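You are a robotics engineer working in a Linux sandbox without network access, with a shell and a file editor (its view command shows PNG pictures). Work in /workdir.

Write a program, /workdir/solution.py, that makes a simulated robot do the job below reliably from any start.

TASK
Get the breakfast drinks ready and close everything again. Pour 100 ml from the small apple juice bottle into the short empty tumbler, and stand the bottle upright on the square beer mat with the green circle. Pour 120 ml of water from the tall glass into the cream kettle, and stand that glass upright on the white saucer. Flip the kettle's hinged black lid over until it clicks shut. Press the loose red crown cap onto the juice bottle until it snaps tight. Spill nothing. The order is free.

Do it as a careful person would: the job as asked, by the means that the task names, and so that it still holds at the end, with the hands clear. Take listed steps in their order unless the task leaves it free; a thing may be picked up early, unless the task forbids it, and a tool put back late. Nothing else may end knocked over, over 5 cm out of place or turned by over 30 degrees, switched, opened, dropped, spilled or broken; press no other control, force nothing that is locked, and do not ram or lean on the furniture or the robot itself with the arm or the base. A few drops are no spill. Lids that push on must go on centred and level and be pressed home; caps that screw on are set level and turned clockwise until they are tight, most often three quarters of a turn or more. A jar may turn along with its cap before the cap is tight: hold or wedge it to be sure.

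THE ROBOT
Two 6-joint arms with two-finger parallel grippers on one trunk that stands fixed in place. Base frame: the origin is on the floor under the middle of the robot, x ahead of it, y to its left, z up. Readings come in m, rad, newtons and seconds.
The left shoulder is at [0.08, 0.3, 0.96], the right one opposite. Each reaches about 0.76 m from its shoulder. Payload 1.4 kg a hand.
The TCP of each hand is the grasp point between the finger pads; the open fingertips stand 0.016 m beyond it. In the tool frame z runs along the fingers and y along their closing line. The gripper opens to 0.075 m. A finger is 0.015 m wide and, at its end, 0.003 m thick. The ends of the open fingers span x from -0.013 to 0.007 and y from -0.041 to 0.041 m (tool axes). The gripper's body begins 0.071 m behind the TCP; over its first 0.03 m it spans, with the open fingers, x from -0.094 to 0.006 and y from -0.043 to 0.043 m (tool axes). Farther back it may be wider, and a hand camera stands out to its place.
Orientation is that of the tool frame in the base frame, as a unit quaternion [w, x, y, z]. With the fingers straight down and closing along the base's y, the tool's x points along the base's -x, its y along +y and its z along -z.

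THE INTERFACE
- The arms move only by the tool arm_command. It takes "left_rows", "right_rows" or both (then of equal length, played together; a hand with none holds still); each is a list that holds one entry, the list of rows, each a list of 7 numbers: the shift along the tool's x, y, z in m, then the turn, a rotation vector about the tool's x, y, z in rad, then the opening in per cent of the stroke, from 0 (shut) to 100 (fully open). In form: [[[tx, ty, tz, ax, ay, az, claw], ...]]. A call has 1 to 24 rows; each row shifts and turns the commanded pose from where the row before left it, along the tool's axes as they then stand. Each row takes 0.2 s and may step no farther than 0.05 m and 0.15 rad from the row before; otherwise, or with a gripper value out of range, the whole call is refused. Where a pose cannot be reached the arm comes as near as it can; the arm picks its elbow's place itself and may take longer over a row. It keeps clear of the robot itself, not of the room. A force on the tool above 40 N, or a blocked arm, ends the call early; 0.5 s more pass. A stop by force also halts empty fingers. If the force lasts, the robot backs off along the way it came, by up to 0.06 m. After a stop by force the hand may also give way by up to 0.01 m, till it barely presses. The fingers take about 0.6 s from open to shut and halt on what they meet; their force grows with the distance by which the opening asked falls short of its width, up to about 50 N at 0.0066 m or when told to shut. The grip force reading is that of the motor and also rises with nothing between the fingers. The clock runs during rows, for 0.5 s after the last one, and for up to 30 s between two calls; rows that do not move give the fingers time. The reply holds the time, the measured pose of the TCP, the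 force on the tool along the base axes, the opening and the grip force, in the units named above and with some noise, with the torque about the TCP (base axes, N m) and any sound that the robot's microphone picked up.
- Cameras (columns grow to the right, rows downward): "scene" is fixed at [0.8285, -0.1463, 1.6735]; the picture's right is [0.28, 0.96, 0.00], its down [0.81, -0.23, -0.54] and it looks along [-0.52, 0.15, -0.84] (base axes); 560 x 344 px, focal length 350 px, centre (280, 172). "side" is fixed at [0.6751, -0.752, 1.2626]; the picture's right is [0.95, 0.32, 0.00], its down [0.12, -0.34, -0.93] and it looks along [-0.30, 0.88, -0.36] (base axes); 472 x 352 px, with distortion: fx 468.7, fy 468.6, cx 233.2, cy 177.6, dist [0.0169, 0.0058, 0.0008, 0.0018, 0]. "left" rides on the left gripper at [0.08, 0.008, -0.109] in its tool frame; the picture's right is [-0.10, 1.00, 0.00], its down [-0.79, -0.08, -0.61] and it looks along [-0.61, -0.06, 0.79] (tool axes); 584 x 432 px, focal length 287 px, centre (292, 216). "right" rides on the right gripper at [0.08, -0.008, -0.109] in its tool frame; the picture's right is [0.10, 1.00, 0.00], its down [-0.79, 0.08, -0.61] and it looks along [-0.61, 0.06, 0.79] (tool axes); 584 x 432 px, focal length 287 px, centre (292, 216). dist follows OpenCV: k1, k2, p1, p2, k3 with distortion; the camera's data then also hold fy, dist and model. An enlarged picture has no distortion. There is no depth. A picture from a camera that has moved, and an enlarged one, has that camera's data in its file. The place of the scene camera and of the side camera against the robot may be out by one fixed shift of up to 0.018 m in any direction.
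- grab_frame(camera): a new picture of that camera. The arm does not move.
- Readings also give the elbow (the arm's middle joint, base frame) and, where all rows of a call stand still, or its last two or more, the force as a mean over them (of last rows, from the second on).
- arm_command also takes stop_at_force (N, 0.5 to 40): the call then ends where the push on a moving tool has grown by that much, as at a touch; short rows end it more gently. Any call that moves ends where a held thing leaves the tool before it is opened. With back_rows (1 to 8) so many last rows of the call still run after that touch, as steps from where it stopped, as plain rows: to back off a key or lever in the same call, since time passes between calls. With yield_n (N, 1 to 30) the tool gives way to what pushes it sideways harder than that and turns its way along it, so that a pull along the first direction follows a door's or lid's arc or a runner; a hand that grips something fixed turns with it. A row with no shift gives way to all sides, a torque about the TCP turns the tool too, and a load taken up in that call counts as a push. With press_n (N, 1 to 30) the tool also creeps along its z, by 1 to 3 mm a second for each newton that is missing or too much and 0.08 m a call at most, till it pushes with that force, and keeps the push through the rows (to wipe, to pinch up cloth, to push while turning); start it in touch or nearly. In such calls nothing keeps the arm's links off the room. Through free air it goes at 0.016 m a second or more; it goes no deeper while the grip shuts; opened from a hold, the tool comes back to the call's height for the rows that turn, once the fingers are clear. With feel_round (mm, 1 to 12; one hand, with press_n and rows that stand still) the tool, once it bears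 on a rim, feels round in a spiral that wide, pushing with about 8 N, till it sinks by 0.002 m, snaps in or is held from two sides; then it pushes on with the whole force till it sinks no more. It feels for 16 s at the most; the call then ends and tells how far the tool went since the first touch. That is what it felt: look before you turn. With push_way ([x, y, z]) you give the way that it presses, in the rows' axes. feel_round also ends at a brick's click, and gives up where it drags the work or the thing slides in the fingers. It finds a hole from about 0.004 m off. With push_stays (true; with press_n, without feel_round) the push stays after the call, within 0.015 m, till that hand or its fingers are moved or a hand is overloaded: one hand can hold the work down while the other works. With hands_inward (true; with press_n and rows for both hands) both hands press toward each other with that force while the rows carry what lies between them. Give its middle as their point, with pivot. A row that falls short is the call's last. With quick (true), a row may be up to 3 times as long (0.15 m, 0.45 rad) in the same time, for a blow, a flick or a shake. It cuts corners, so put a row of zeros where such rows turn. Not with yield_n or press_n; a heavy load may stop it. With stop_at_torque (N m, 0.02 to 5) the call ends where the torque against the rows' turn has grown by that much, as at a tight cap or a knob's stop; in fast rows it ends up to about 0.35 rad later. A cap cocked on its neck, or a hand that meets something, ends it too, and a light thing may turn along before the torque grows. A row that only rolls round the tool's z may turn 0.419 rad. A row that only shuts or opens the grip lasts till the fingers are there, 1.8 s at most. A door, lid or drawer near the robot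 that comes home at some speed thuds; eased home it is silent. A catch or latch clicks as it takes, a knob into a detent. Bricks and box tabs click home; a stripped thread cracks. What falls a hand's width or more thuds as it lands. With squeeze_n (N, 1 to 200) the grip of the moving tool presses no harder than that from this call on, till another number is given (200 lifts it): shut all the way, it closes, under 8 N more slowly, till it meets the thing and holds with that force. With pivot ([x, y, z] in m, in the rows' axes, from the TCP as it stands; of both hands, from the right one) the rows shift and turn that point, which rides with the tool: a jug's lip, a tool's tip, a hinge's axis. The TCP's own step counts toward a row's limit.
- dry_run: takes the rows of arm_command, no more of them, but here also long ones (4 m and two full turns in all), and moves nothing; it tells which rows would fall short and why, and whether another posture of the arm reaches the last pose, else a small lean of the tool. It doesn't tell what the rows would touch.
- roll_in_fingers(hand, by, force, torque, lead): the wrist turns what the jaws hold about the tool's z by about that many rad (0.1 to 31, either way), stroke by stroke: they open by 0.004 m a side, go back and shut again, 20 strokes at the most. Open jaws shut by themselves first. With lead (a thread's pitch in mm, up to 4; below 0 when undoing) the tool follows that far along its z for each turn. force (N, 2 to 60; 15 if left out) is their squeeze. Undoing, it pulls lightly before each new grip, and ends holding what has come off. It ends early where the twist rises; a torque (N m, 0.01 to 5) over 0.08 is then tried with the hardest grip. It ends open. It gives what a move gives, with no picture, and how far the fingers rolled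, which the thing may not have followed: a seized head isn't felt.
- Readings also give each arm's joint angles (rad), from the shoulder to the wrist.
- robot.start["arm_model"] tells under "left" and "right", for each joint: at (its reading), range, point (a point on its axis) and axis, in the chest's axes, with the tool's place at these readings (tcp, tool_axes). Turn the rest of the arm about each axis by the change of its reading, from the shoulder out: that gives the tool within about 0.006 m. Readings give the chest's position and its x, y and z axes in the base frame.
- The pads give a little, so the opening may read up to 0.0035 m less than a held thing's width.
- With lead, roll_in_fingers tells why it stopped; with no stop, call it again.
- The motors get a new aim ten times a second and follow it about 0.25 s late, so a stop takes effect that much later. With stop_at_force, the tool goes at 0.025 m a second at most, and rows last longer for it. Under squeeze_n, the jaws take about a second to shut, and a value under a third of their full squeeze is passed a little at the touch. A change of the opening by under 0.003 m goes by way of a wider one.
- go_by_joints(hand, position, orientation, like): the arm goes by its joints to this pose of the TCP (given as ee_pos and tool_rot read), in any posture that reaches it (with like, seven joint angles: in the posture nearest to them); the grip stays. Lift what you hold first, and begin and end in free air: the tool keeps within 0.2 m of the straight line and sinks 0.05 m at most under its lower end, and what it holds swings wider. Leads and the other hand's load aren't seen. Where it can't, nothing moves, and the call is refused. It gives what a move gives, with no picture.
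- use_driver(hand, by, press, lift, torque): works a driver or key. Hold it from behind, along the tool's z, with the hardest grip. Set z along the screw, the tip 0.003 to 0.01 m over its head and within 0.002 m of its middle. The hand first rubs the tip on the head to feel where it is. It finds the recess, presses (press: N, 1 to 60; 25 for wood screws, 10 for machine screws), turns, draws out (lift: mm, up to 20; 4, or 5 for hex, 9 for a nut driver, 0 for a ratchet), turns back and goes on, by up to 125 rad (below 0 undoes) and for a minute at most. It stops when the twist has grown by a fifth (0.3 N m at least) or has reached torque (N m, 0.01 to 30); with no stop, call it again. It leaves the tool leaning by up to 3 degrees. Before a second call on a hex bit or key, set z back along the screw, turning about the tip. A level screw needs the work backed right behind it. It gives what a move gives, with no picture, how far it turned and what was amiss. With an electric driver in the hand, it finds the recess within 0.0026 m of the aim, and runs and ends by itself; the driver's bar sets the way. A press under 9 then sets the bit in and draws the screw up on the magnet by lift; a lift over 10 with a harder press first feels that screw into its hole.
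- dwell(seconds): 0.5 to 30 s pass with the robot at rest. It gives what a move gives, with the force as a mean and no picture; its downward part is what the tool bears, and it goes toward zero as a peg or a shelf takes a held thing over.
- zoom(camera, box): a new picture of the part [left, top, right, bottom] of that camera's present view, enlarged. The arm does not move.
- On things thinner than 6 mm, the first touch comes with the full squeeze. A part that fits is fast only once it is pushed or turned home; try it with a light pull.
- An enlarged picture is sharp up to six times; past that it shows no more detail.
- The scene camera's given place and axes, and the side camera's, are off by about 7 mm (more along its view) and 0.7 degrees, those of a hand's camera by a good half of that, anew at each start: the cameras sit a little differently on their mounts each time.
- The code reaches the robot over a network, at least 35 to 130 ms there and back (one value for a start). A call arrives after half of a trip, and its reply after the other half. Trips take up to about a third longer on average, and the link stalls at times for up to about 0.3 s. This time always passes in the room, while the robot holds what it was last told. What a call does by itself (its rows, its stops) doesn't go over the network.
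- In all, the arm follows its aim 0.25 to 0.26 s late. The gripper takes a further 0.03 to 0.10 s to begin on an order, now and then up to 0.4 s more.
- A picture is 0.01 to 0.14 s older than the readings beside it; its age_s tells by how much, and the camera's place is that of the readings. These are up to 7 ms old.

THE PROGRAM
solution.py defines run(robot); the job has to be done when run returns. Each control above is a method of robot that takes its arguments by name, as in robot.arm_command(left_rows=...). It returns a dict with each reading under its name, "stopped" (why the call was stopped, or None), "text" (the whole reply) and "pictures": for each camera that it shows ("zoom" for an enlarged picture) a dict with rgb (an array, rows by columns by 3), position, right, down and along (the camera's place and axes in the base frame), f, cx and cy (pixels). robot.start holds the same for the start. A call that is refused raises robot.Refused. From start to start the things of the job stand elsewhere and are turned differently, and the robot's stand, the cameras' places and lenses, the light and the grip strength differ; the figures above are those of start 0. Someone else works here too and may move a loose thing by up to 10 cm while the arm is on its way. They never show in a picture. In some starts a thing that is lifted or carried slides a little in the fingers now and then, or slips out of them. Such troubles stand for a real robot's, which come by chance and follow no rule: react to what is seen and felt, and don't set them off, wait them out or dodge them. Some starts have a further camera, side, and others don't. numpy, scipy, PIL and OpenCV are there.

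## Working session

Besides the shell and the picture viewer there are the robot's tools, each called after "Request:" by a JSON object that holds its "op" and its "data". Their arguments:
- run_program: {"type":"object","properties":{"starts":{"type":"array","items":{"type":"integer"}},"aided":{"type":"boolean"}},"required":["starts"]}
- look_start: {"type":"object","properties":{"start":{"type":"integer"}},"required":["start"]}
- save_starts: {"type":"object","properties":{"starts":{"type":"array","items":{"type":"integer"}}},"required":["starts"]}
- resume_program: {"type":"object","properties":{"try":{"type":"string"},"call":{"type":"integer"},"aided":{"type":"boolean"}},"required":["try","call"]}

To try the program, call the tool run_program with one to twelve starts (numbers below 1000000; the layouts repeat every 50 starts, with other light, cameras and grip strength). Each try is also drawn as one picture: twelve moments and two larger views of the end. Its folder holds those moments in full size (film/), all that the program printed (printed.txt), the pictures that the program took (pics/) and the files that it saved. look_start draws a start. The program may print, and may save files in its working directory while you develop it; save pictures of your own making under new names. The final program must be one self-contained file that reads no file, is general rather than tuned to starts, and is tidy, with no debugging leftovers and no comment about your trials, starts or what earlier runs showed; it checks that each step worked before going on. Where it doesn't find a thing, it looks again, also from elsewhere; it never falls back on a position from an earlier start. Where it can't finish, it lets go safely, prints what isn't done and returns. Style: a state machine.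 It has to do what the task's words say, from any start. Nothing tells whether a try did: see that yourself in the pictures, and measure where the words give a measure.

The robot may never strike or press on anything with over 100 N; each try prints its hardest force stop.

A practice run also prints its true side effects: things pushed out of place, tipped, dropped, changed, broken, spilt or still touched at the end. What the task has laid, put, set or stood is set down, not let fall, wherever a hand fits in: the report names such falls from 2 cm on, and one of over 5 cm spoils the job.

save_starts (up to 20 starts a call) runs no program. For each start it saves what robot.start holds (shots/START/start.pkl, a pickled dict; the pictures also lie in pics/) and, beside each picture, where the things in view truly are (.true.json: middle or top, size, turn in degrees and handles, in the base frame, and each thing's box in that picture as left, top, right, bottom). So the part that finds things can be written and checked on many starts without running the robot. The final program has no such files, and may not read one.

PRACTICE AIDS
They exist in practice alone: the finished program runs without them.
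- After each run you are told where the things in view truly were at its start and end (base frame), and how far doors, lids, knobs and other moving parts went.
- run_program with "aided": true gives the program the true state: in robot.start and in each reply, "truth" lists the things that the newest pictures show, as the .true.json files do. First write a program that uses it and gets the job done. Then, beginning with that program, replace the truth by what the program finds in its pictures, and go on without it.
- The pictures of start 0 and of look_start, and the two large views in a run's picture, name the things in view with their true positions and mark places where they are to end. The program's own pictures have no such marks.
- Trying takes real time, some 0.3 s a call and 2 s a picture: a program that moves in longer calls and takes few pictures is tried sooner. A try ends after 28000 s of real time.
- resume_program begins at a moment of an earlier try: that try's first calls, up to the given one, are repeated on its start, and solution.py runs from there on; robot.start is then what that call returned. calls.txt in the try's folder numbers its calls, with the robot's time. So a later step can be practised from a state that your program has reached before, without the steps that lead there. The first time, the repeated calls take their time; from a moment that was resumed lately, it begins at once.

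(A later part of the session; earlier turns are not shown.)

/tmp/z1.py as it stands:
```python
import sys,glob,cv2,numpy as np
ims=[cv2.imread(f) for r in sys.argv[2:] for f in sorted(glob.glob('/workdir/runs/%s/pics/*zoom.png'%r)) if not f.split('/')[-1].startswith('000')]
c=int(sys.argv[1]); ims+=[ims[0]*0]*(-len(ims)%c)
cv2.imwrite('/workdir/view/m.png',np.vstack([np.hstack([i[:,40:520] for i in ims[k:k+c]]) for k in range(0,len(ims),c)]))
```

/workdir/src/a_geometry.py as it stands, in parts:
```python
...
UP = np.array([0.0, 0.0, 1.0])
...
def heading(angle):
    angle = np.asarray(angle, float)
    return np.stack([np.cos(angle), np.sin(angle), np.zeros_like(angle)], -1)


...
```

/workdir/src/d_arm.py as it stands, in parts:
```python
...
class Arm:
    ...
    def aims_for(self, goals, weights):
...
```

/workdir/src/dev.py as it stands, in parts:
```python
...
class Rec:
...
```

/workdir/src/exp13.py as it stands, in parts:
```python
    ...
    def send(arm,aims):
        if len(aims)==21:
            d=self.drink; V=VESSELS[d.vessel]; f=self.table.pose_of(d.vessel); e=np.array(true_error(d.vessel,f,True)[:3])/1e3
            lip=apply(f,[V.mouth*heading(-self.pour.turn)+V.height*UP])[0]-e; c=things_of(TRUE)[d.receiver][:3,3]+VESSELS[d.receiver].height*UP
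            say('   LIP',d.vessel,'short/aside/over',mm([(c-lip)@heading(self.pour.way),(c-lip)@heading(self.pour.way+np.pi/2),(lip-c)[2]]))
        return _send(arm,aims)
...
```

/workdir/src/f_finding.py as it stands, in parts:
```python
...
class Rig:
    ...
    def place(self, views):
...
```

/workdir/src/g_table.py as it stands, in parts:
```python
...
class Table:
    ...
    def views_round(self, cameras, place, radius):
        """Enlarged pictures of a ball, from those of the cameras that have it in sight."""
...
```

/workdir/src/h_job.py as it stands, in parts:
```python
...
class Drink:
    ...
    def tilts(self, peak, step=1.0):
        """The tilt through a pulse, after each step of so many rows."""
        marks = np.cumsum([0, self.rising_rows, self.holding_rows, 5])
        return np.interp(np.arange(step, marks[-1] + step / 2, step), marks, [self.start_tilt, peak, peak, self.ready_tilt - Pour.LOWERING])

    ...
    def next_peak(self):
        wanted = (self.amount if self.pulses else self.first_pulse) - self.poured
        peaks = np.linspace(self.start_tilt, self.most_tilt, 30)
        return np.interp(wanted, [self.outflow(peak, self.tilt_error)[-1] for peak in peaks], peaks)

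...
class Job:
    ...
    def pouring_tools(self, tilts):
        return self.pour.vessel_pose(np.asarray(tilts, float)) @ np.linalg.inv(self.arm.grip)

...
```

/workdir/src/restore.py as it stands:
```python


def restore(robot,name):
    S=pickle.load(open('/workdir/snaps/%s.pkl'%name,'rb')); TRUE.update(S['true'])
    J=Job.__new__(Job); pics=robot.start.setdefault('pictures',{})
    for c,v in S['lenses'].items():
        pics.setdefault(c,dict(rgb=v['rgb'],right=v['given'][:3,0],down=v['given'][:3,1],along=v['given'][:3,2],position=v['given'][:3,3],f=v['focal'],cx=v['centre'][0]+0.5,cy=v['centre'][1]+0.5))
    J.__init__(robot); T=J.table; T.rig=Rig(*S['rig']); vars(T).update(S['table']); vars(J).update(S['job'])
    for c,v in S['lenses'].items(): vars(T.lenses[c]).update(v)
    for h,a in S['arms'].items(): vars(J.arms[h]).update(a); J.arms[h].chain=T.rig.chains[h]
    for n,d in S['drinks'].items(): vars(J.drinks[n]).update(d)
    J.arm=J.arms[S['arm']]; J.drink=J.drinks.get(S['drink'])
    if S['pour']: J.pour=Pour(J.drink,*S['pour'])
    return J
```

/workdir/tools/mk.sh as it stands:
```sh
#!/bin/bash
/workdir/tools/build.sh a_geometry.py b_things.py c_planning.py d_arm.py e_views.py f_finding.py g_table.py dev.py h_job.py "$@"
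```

View /workdir/view/m.png

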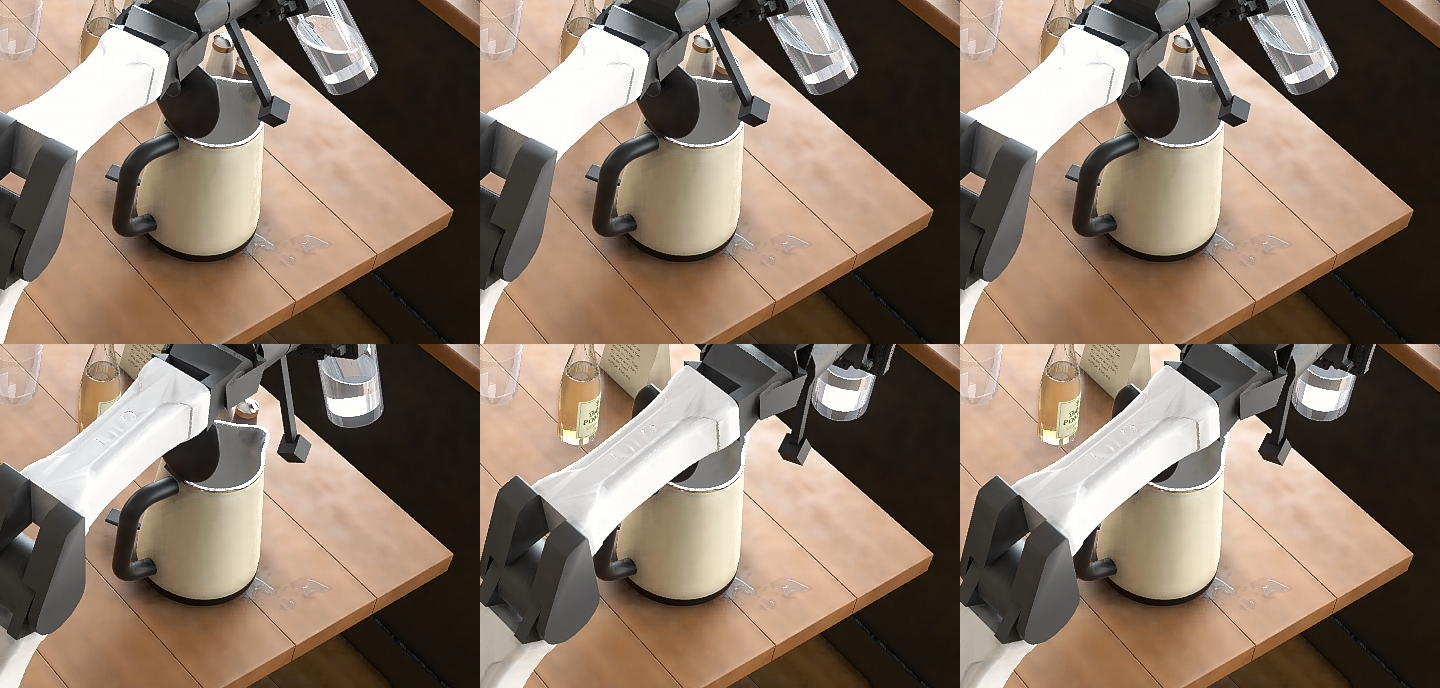

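```bash
cd /workdir && cat > src/exp15.py <<'E'


def run(robot):
    robot=Rec(robot); J=restore(robot,SNAP); arm,T,d=J.arm,J.table,J.drink
    def z(): T.views_round(['scene'],T.place('kettle')+0.17*UP-0.04*heading(J.pour.way),0.25)
    d.peak,d.pulses=d.next_peak(),d.pulses+1
    outflow=d.outflow(d.peak,d.tilt_error)
    aims=arm.aims_for(J.pouring_tools(d.tilts(d.peak)),arm.weight-0.0098*outflow)
    arm.send(aims[:12]); z(); arm.send(aims[17:]); z()
SNAP='026_start16_74'
E
tools/mk.sh restore.py exp15.py
```

```text
(no output)
```

Request:
{"op": "resume_program", "data": {"try": "026_start16", "call": 74, "aided": true}}

```text
start 16: the program ran to its end; ended at 130 s after 4 calls; force stops 0; side effects: cocktail glass tipped; cocktail glass is still touched; picture: runs/028_start16/film.png
truly, at the start (base frame, m): apple juice bottle middle [0.628, 0.191, 0.841], turned 27.0 degrees; whisky tumbler middle [0.582, 0.331, 0.79], turned -33.0 degrees; beer mat middle [0.354, 0.312, 0.747], turned 39.0 degrees; highball glass middle [0.432, 0.081, 0.821], turned -136.0 degrees; kettle middle [0.57, -0.066, 0.844], turned 179.0 degrees; left saucer middle [0.277, 0.003, 0.753], turned 40.0 degrees; kettle lid middle [0.548, -0.066, 1.002], turned to 81.8 degrees (shut 0.0, open 82.0); crown cap middle [0.3, 0.16, 0.75], turned 90.0 degrees; kettle switch middle [0.547, 0.031, 0.768], turned to 0.0 degrees (shut 0.0, open 14.0); table menu middle [0.77, 0.24, 0.816], turned -90.0 degrees; salt cellar middle [0.79, 0.12, 0.785], turned 90.0 degrees
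truly, at the end (base frame, m): apple juice bottle middle [0.628, 0.191, 0.841], turned 27.0 degrees; whisky tumbler middle [0.582, 0.331, 0.79], turned -33.0 degrees; beer mat middle [0.354, 0.312, 0.747], turned 39.0 degrees; highball glass middle [0.639, -0.161, 1.137], turned -178.0 degrees; kettle middle [0.57, -0.066, 0.844], turned 179.0 degrees; left saucer middle [0.277, 0.003, 0.753], turned 40.0 degrees; kettle lid middle [0.548, -0.066, 1.002], turned to 81.8 degrees (shut 0.0, open 82.0); crown cap middle [0.3, 0.16, 0.75], turned 90.0 degrees; kettle switch middle [0.547, 0.031, 0.768], turned to 0.0 degrees (shut 0.0, open 14.0)
truly, parts that move: kettle lid turns from 0 (shut) to 82 (open) degrees: 81.8 at the start, 81.8 to 81.8 on the way, 81.8 at the end; kettle switch turns from 0 (shut) to 14 (open) degrees: 0 at the start, 0 to 0 on the way, 0 at the end
```

```bash
cd /workdir && python3 /tmp/z1.py 2 028_start16; python3 -c "
import cv2; i=cv2.imread('view/m.png'); cv2.imwrite('view/m.png',cv2.resize(i,None,fx=1.6,fy=1.6,interpolation=cv2.INTER_CUBIC))"
```

```text
(no output)
```

View /workdir/view/m.png

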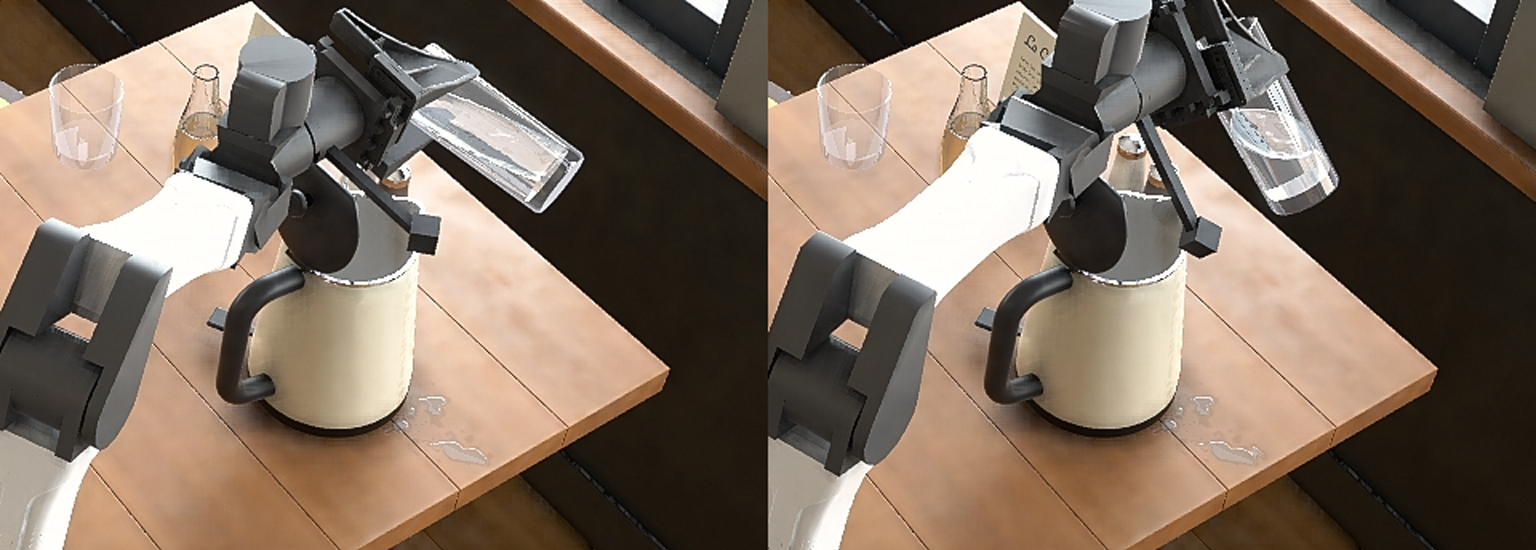

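```bash
cd /workdir; ls; wc -l src/*; cat tools/mk.sh; cat src/a_geometry.py src/b_things.py
```

```text
__pycache__
old
pics
runs
shots
snaps
solution.py
src
start0
tools
view
   182 src/a_geometry.py
    35 src/audit.py
   118 src/b_things.py
   321 src/c_planning.py
   178 src/d_arm.py
    64 src/dev.py
    52 src/devbase.py
   170 src/e_views.py
    44 src/exp1.py
    34 src/exp10.py
    34 src/exp11.py
    20 src/exp12.py
    25 src/exp13.py
    26 src/exp14.py
    10 src/exp15.py
    24 src/exp2.py
    15 src/exp3.py
    45 src/exp4.py
    65 src/exp5.py
    11 src/exp6.py
    32 src/exp7.py
    21 src/exp8.py
    43 src/exp9.py
    60 src/exp_arm.py
   167 src/f_finding.py
   237 src/g_table.py
   512 src/h_job.py
    60 src/kin.py
    15 src/ref.py
    14 src/restore.py
  2634 total
#!/bin/bash
/workdir/tools/build.sh a_geometry.py b_things.py c_planning.py d_arm.py e_views.py f_finding.py g_table.py dev.py h_job.py "$@"
import re
from collections import Counter
from dataclasses import dataclass
from functools import partial

import cv2
import numpy as np
from scipy.spatial.transform import Rotation

# ---------------------------------------------------------------------------------------------------------------
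# Poses are 4 x 4 matrices in the base frame; most helpers also take stacks of them.
# ---------------------------------------------------------------------------------------------------------------

UP = np.array([0.0, 0.0, 1.0])
TABLE_Z = 0.746
rad = np.radians


def unit(v):
    v = np.asarray(v, float)
    return v / np.maximum(np.linalg.norm(v, axis=-1, keepdims=True), 1e-12)


def heading(angle):
    angle = np.asarray(angle, float)
    return np.stack([np.cos(angle), np.sin(angle), np.zeros_like(angle)], -1)


def bearing(v):
    return np.arctan2(v[..., 1], v[..., 0])


def wrap(angle):
    return (angle + np.pi) % (2 * np.pi) - np.pi


def rot(vector):
    vector = np.asarray(vector, float)
    return Rotation.from_rotvec(vector.reshape(-1, 3)).as_matrix().reshape(vector.shape + (3,))


def rotvec(matrix):
    return Rotation.from_matrix(matrix.reshape(-1, 3, 3)).as_rotvec().reshape(matrix.shape[:-1])


def rot_about(axis, angle):
    """Rotation about the coordinate axis 0, 1 or 2."""
    angle = np.asarray(angle, float)
    out = np.zeros(angle.shape + (3, 3))
    i, j = (axis + 1) % 3, (axis + 2) % 3
    out[..., axis, axis] = 1
    out[..., i, i] = out[..., j, j] = np.cos(angle)
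    out[..., j, i] = np.sin(angle)
    out[..., i, j] = -np.sin(angle)
    return out


def pose(place=(0, 0, 0), axes=np.eye(3)):
    place = np.asarray(place, float)
    out = np.zeros(np.broadcast_shapes(place.shape[:-1], axes.shape[:-2]) + (4, 4))
    out[..., :3, :3], out[..., :3, 3], out[..., 3, 3] = axes, place, 1
    return out


def shifted(frame, by):
    return pose(frame[..., :3, 3] + by, frame[..., :3, :3])


def apply(frame, points):
    """Points (n, 3) given in a frame, or in each of a stack of frames, in the parent's axes."""
    return np.asarray(points, float) @ np.swapaxes(frame[..., :3, :3], -1, -2) + frame[..., None, :3, 3]


def tool_axes(yaw, pitch, roll=0.0):
    """Tool axes with the fingers pointing along yaw and by pitch below the horizon."""
    return rot_about(2, yaw) @ rot_about(1, np.asarray(pitch) + np.pi / 2) @ rot_about(2, roll)


def gap_between(a, b):
    """Distance and angle between poses."""
    cosine = ((a[..., :3, :3] * b[..., :3, :3]).sum((-1, -2)) - 1) / 2
    return np.linalg.norm(a[..., :3, 3] - b[..., :3, 3], axis=-1), np.arccos(np.clip(cosine, -1, 1))


def blend(a, b, share):
    share = np.asarray(share, float)[..., None]
    turn = rotvec(np.swapaxes(a[..., :3, :3], -1, -2) @ b[..., :3, :3])
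    return pose(a[..., :3, 3] + share * (b[..., :3, 3] - a[..., :3, 3]), a[..., :3, :3] @ rot(share * turn))


def densify(path, step=0.02, turn=0.12):
    out = [np.asarray(path[:1])]
    for a, b in zip(path[:-1], path[1:]):
        distance, angle = gap_between(a, b)
        count = max(1, int(np.ceil(max(distance / step, angle / turn))))
        out.append(blend(a, b, np.arange(1, count + 1) / count))
    return np.concatenate(out)


# ---------------------------------------------------------------------------------------------------------------
# The arms. Angles: base yaw, shoulder, elbow, wrist pitch, wrist yaw, roll, with the same signs for both arms.
# ---------------------------------------------------------------------------------------------------------------

SIDE = {"left": 1.0, "right": -1.0}
UPPER_ARM, FOREARM, FOREARM_BEND, WRIST_LINK = 0.264, 0.2522, 0.2402, 0.074
WRIST_TO_TCP = np.array([0.044, 0.0, 0.1663])
JOINT_LOW = np.array([-1.9, -1.536, 0.035, -1.536, -1.536, -2.06])
JOINT_HIGH = np.array([1.9, 2.06, 3.05, 1.536, 1.536, 2.06])
STROKE = 0.075
NO_BALLS = np.zeros((0, 4))
FINGER_END = 0.016
FINGER_BALLS = np.array([[-0.002, 0.001, 0.008, 0.009], [-0.006, 0.003, -0.008, 0.012], [-0.010, 0.006, -0.028, 0.017],
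                         [-0.010, 0.011, -0.055, 0.019], [-0.040, 0.010, -0.056, 0.018], [-0.076, 0.009, -0.069, 0.019]])
BODY_BALLS = np.array([[x, y, -0.085, 0.018] for x in (-0.011, -0.044, -0.077) for y in (-0.028, 0.0, 0.028)]
                      + [[-0.044, 0, z, 0.033] for z in (-0.115, -0.145, -0.175)]
                      + [[x, 0, -0.123, 0.011] for x in (0.0, 0.02, 0.04, 0.06)] + [[0.083, 0, -0.121, 0.022]])
ROUGH_HAND = np.array([[0, 0, -0.03, 0.06], [-0.04, 0, -0.1, 0.07], [0.07, 0, -0.12, 0.04]])
WRIST_BALLS = np.array([[-0.066, 0, 0.07, 0.046], [-0.03, 0, 0.03, 0.036], [0, 0, 0, 0.046]])


class Chain:
    """The links of one arm. offsets: by how much each joint truly stands beyond its motor's angle."""

    def __init__(self, hand, offsets=np.zeros(6), shift=np.zeros(3)):
        self.base, self.offsets = np.array([0.06, 0.3 * SIDE[hand], 0.96]) + shift, offsets

    def solve(self, tool):
        """Motor angles for tool poses, and the slack (rad) to the nearest limit, below zero where out of reach."""
        axes = tool[..., :3, :3]
        wrist = tool[..., :3, 3] - axes @ WRIST_TO_TCP - self.base
        yaw, radius = bearing(wrist), np.hypot(wrist[..., 0], wrist[..., 1])
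        local = rot_about(2, -yaw) @ axes
        sideways = np.arcsin(np.clip(local[..., 1, 2], -1, 1))
        pitch = np.pi / 2 + np.arctan2(-local[..., 2, 2], local[..., 0, 2])
        pitch = np.where(pitch < -0.5, pitch + 2 * np.pi, pitch)
        out, up = radius - 0.02 - WRIST_LINK * np.sin(pitch), wrist[..., 2] - WRIST_LINK * np.cos(pitch)
        cosine = (out ** 2 + up ** 2 - UPPER_ARM ** 2 - FOREARM ** 2) / (2 * UPPER_ARM * FOREARM)
        bend = np.arccos(np.clip(cosine, -1, 1))
        shoulder = np.arctan2(out, up) - np.arctan2(FOREARM * np.sin(bend), UPPER_ARM + FOREARM * np.cos(bend))
        elbow = bend + FOREARM_BEND
        roll = bearing((rot_about(0, sideways) @ rot_about(1, -pitch) @ local)[..., :, 0])
        joints = np.stack([yaw, shoulder, elbow, pitch - shoulder - elbow, sideways, roll], -1) - self.offsets
        slack = np.minimum(joints - JOINT_LOW, JOINT_HIGH - joints).min(-1)
        return joints, np.minimum.reduce([slack, (0.97 - cosine) * 2, (radius - 0.07) * 5, 1.4 - np.abs(sideways)])

    def joints(self, tool):
        return self.solve(tool)[0]

    def links(self, joints):
        """Shoulder and elbow places, the frame of the wrist link, and the tool pose."""
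        joints = joints + self.offsets
        plane = rot_about(2, joints[..., 0])
        upper, fore, pitch = np.moveaxis(np.cumsum(joints[..., 1:4], -1), -1, 0)
        shoulder = self.base + 0.02 * plane[..., 0]
        elbow = shoulder + UPPER_ARM * (plane @ rot_about(1, upper))[..., 2]
        wrist = pose(elbow + FOREARM * (plane @ rot_about(1, fore - FOREARM_BEND))[..., 2], plane @ rot_about(1, pitch))
        axes = wrist[..., :3, :3] @ rot_about(0, -joints[..., 4]) @ rot_about(2, joints[..., 5])
        tcp = wrist[..., :3, 3] + WRIST_LINK * wrist[..., :3, 2] + axes @ WRIST_TO_TCP
        return shoulder, elbow, wrist, pose(tcp, axes)

    def tool(self, joints):
        return self.links(joints)[3]

    def lever_arms(self, joints, point):
        """How fast a point on the tool rises with each joint."""
        nudged = joints[..., None, :] + 1e-4 * np.vstack([np.zeros(6), np.eye(6)])
        heights = apply(self.tool(nudged), [point])[..., 0, 2]
        return (heights[..., 1:] - heights[..., :1]) / 1e-4

    def balls(self, joints, on_tool):
        """Centres and radii of the balls that cover what rides on the tool, the wrist, the forearm and the elbow."""
        _, elbow, wrist, tool = self.links(joints)
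        shares = np.linspace(0, 0.8, 5)[:, None]
        forearm = elbow[..., None, :] * (1 - shares) + wrist[..., None, :3, 3] * shares
        centres = np.concatenate([apply(tool, on_tool[:, :3]), apply(wrist, WRIST_BALLS[:, :3]), forearm], -2)
        return centres, np.concatenate([on_tool[:, 3], WRIST_BALLS[:, 3], np.full(len(shares), 0.052)])


def hand_balls(width=STROKE):
    """Balls (x, y, z, radius) in the tool frame that cover the hand; the fingers come first, from their tips on."""
    finger = FINGER_BALLS + [0, width / 2, 0, 0]
    return np.vstack([np.stack([finger, finger * [1, -1, 1, 1]], 1).reshape(-1, 4), BODY_BALLS])


# ---------------------------------------------------------------------------------------------------------------
# The things on the table. Profiles are rows of (height, radius); a thing's place is the middle of its foot.
# ---------------------------------------------------------------------------------------------------------------

WEIR = 0.59


def segment(radius, cut):
    """The area of a circle beyond a line at this distance from its middle."""
    cut = np.clip(cut / radius, -1, 1)
    return radius ** 2 * (np.arccos(cut) - cut * np.sqrt(1 - cut ** 2))


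class Vessel:
    """A body of revolution that holds liquid."""

    def __init__(self, outer, inner):
        self.outer, self.inner = np.array(outer), np.array(inner)
        self.height, self.mouth = self.outer[-1]
        self.radius = self.outer[:, 1].max()
        self.levels = np.linspace(self.inner[0, 0], self.height, 150)
        self.bores = np.interp(self.levels, *self.inner.T)
        self.slice_ml = 1e6 * (self.levels[1] - self.levels[0])

    def outer_radius(self, height):
        return np.interp(height, *self.outer.T)

    def bore(self, height):
        return np.interp(height, *self.inner.T)

    def volume(self, level):
        """Millilitres in the upright vessel when filled to this height above its foot."""
        areas = np.pi * self.bores ** 2
        return np.interp(level, self.levels, (np.cumsum(areas) - areas / 2 - areas[0] / 2) * self.slice_ml)

    def holds(self, tilt, head=0.0):
        """The millilitres in the vessel at a tilt while the surface stands so high over the lip."""
        cuts = self.bores[-1] - (self.height - self.levels) / np.tan(tilt) - head / np.sin(tilt)
        return segment(self.bores, cuts).sum(-1) * self.slice_ml

    def onset(self, volume):
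        """The tilt at which so many millilitres begin to run out."""
        tilts = rad(np.arange(100, 30, -1.0))
        return np.interp(volume, self.holds(tilts[:, None]), tilts)

    def poured(self, volume, tilts, seconds):
        """The millilitres that have run over the lip, as over a weir, after each of these tilts has lasted so long."""
        heads, mouth, out = np.linspace(0, 0.05, 26), self.bores[-1], [0.0]
        flows = 1e6 * WEIR * segment(mouth, mouth - heads) * np.sqrt(9.81 * heads)
        for tilt in tilts:
            head = np.interp(volume - out[-1], self.holds(tilt, heads[:, None]), heads)
            out.append(out[-1] + seconds * np.interp(np.sqrt(head), np.sqrt(heads), flows ** 0.25) ** 4)
        return np.array(out[1:])

    def balls(self):
        """Balls (x, y, z, radius) that cover the vessel: along its axis and round its foot and mouth."""
        heights = np.linspace(0.028, self.height - self.mouth, 6)
        core = np.column_stack([0 * heights, 0 * heights, heights, self.outer_radius(heights)])
        ring = heading(np.arange(8) * np.pi / 4)
        edges = [np.column_stack([ring * (r - 0.006) + UP * h, np.full(8, 0.007)])
                 for h, r in ((0.006, self.outer[1, 1]), (self.height - 0.006, self.mouth))]
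        return np.vstack([core] + edges)


VESSELS = {
    "bottle": Vessel([(0, 0.025), (0.004, 0.0278), (0.097, 0.0278), (0.12, 0.0235), (0.14, 0.0178), (0.158, 0.013),
                      (0.19, 0.0125)],
                     [(0.006, 0.0252), (0.097, 0.0252), (0.12, 0.021), (0.14, 0.0152), (0.158, 0.0104), (0.19, 0.0098)]),
    "glass": Vessel([(0, 0.0275), (0.002, 0.0286), (0.15, 0.0304)], [(0.0135, 0.0265), (0.15, 0.0282)]),
    "tumbler": Vessel([(0, 0.0345), (0.002, 0.0357), (0.088, 0.0394)], [(0.015, 0.0336), (0.088, 0.0373)]),
    "kettle": Vessel([(0, 0.076), (0.016, 0.078), (0.196, 0.06)], [(0.02, 0.075), (0.196, 0.057)]),
}
GRIP_WIDTHS = {"bottle": 0.0554, "glass": 0.059, "cap": 0.0285}
EMPTY_WEIGHTS = {"bottle": 2.35, "glass": 2.8}
SEAT_HEIGHTS = {"mat": 0.002, "saucer": 0.006}
MAT_HEIGHT, MAT_CIRCLE = 0.003, 0.036
SAUCER_RADIUS, SAUCER_HEIGHT = 0.06, 0.014
CAP_RADIUS, CAP_HEIGHT = 0.0148, 0.008
LID_OPEN, LID_RADIUS, LID_MIDDLE, LID_TOP, LID_THICKNESS = rad(82), 0.056, 0.0575, 0.006, 0.012
LID_BEHIND = rad(112)
LID_HINGE = np.array([0.0615, 0.0, 0.199])
LID_KNOB = np.array([-0.0745, 0.0, 0.02])
HANDLE, HANDLE_RADIUS = np.array([[0.075, 0, 0.18], [0.12, 0, 0.174], [0.126, 0, 0.058], [0.085, 0, 0.046]]), 0.0105
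SWITCH = 0.111 * heading(rad(-60)) + 0.022 * UP


def lid_frame(kettle, angle):
    """Frame at the hinge, z out of the lid's top, the lid along -x. The kettle's own x points to its handle."""
    return kettle @ pose(LID_HINGE, rot_about(1, angle))


def posts_of(name, frame, lid_angle):
    """Upright rounded cylinders (x, y, radius, bottom, top, padding) that cover a thing."""
    x, y, z = frame[:3, 3]
    if name == "bottle":
        steps = [(0.028, 0.11), (0.025, 0.128), (0.021, 0.145), (0.016, 0.194)]
    elif name == "kettle":
        steps = [(0.078, 0.06), (0.073, 0.12), (0.067, 0.16), (0.063, 0.196)]
    elif name in VESSELS:
        steps = [(VESSELS[name].radius, VESSELS[name].height)]
    else:
        steps = {"saucer": [(SAUCER_RADIUS, SAUCER_HEIGHT)], "cap": [(CAP_RADIUS, CAP_HEIGHT)], "mat": []}[name]
    posts = [[x, y, radius, z, z + top, 0] for radius, top in steps]
    if name == "kettle":
        parts = apply(frame, [[0.125, 0, 0], [0.1, 0, 0], [0.078, 0, 0], [-0.06, 0, 0], SWITCH])
        spans = [(0.014, 0.04, 0.19), (0.014, 0.03, 0.197), (0.014, 0.03, 0.197), (0.019, 0.16, 0.196), (0.022, 0, 0.035)]
        posts += [[p[0], p[1], radius, z + low, z + top, 0] for p, (radius, low, top) in zip(parts, spans)]
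        if lid_angle is not None:
            posts += lid_posts(frame, lid_angle)
    return posts


def lid_posts(kettle, angle):
    ring = np.vstack([0.046 * heading(np.arange(14) * np.pi / 7), 0.022 * heading(np.arange(6) * np.pi / 3)])
    points = apply(lid_frame(kettle, angle), np.vstack([ring - [LID_MIDDLE, 0, 0], LID_KNOB]))
    return [[x, y, 0, z, z, 0.011] for x, y, z in points]
```

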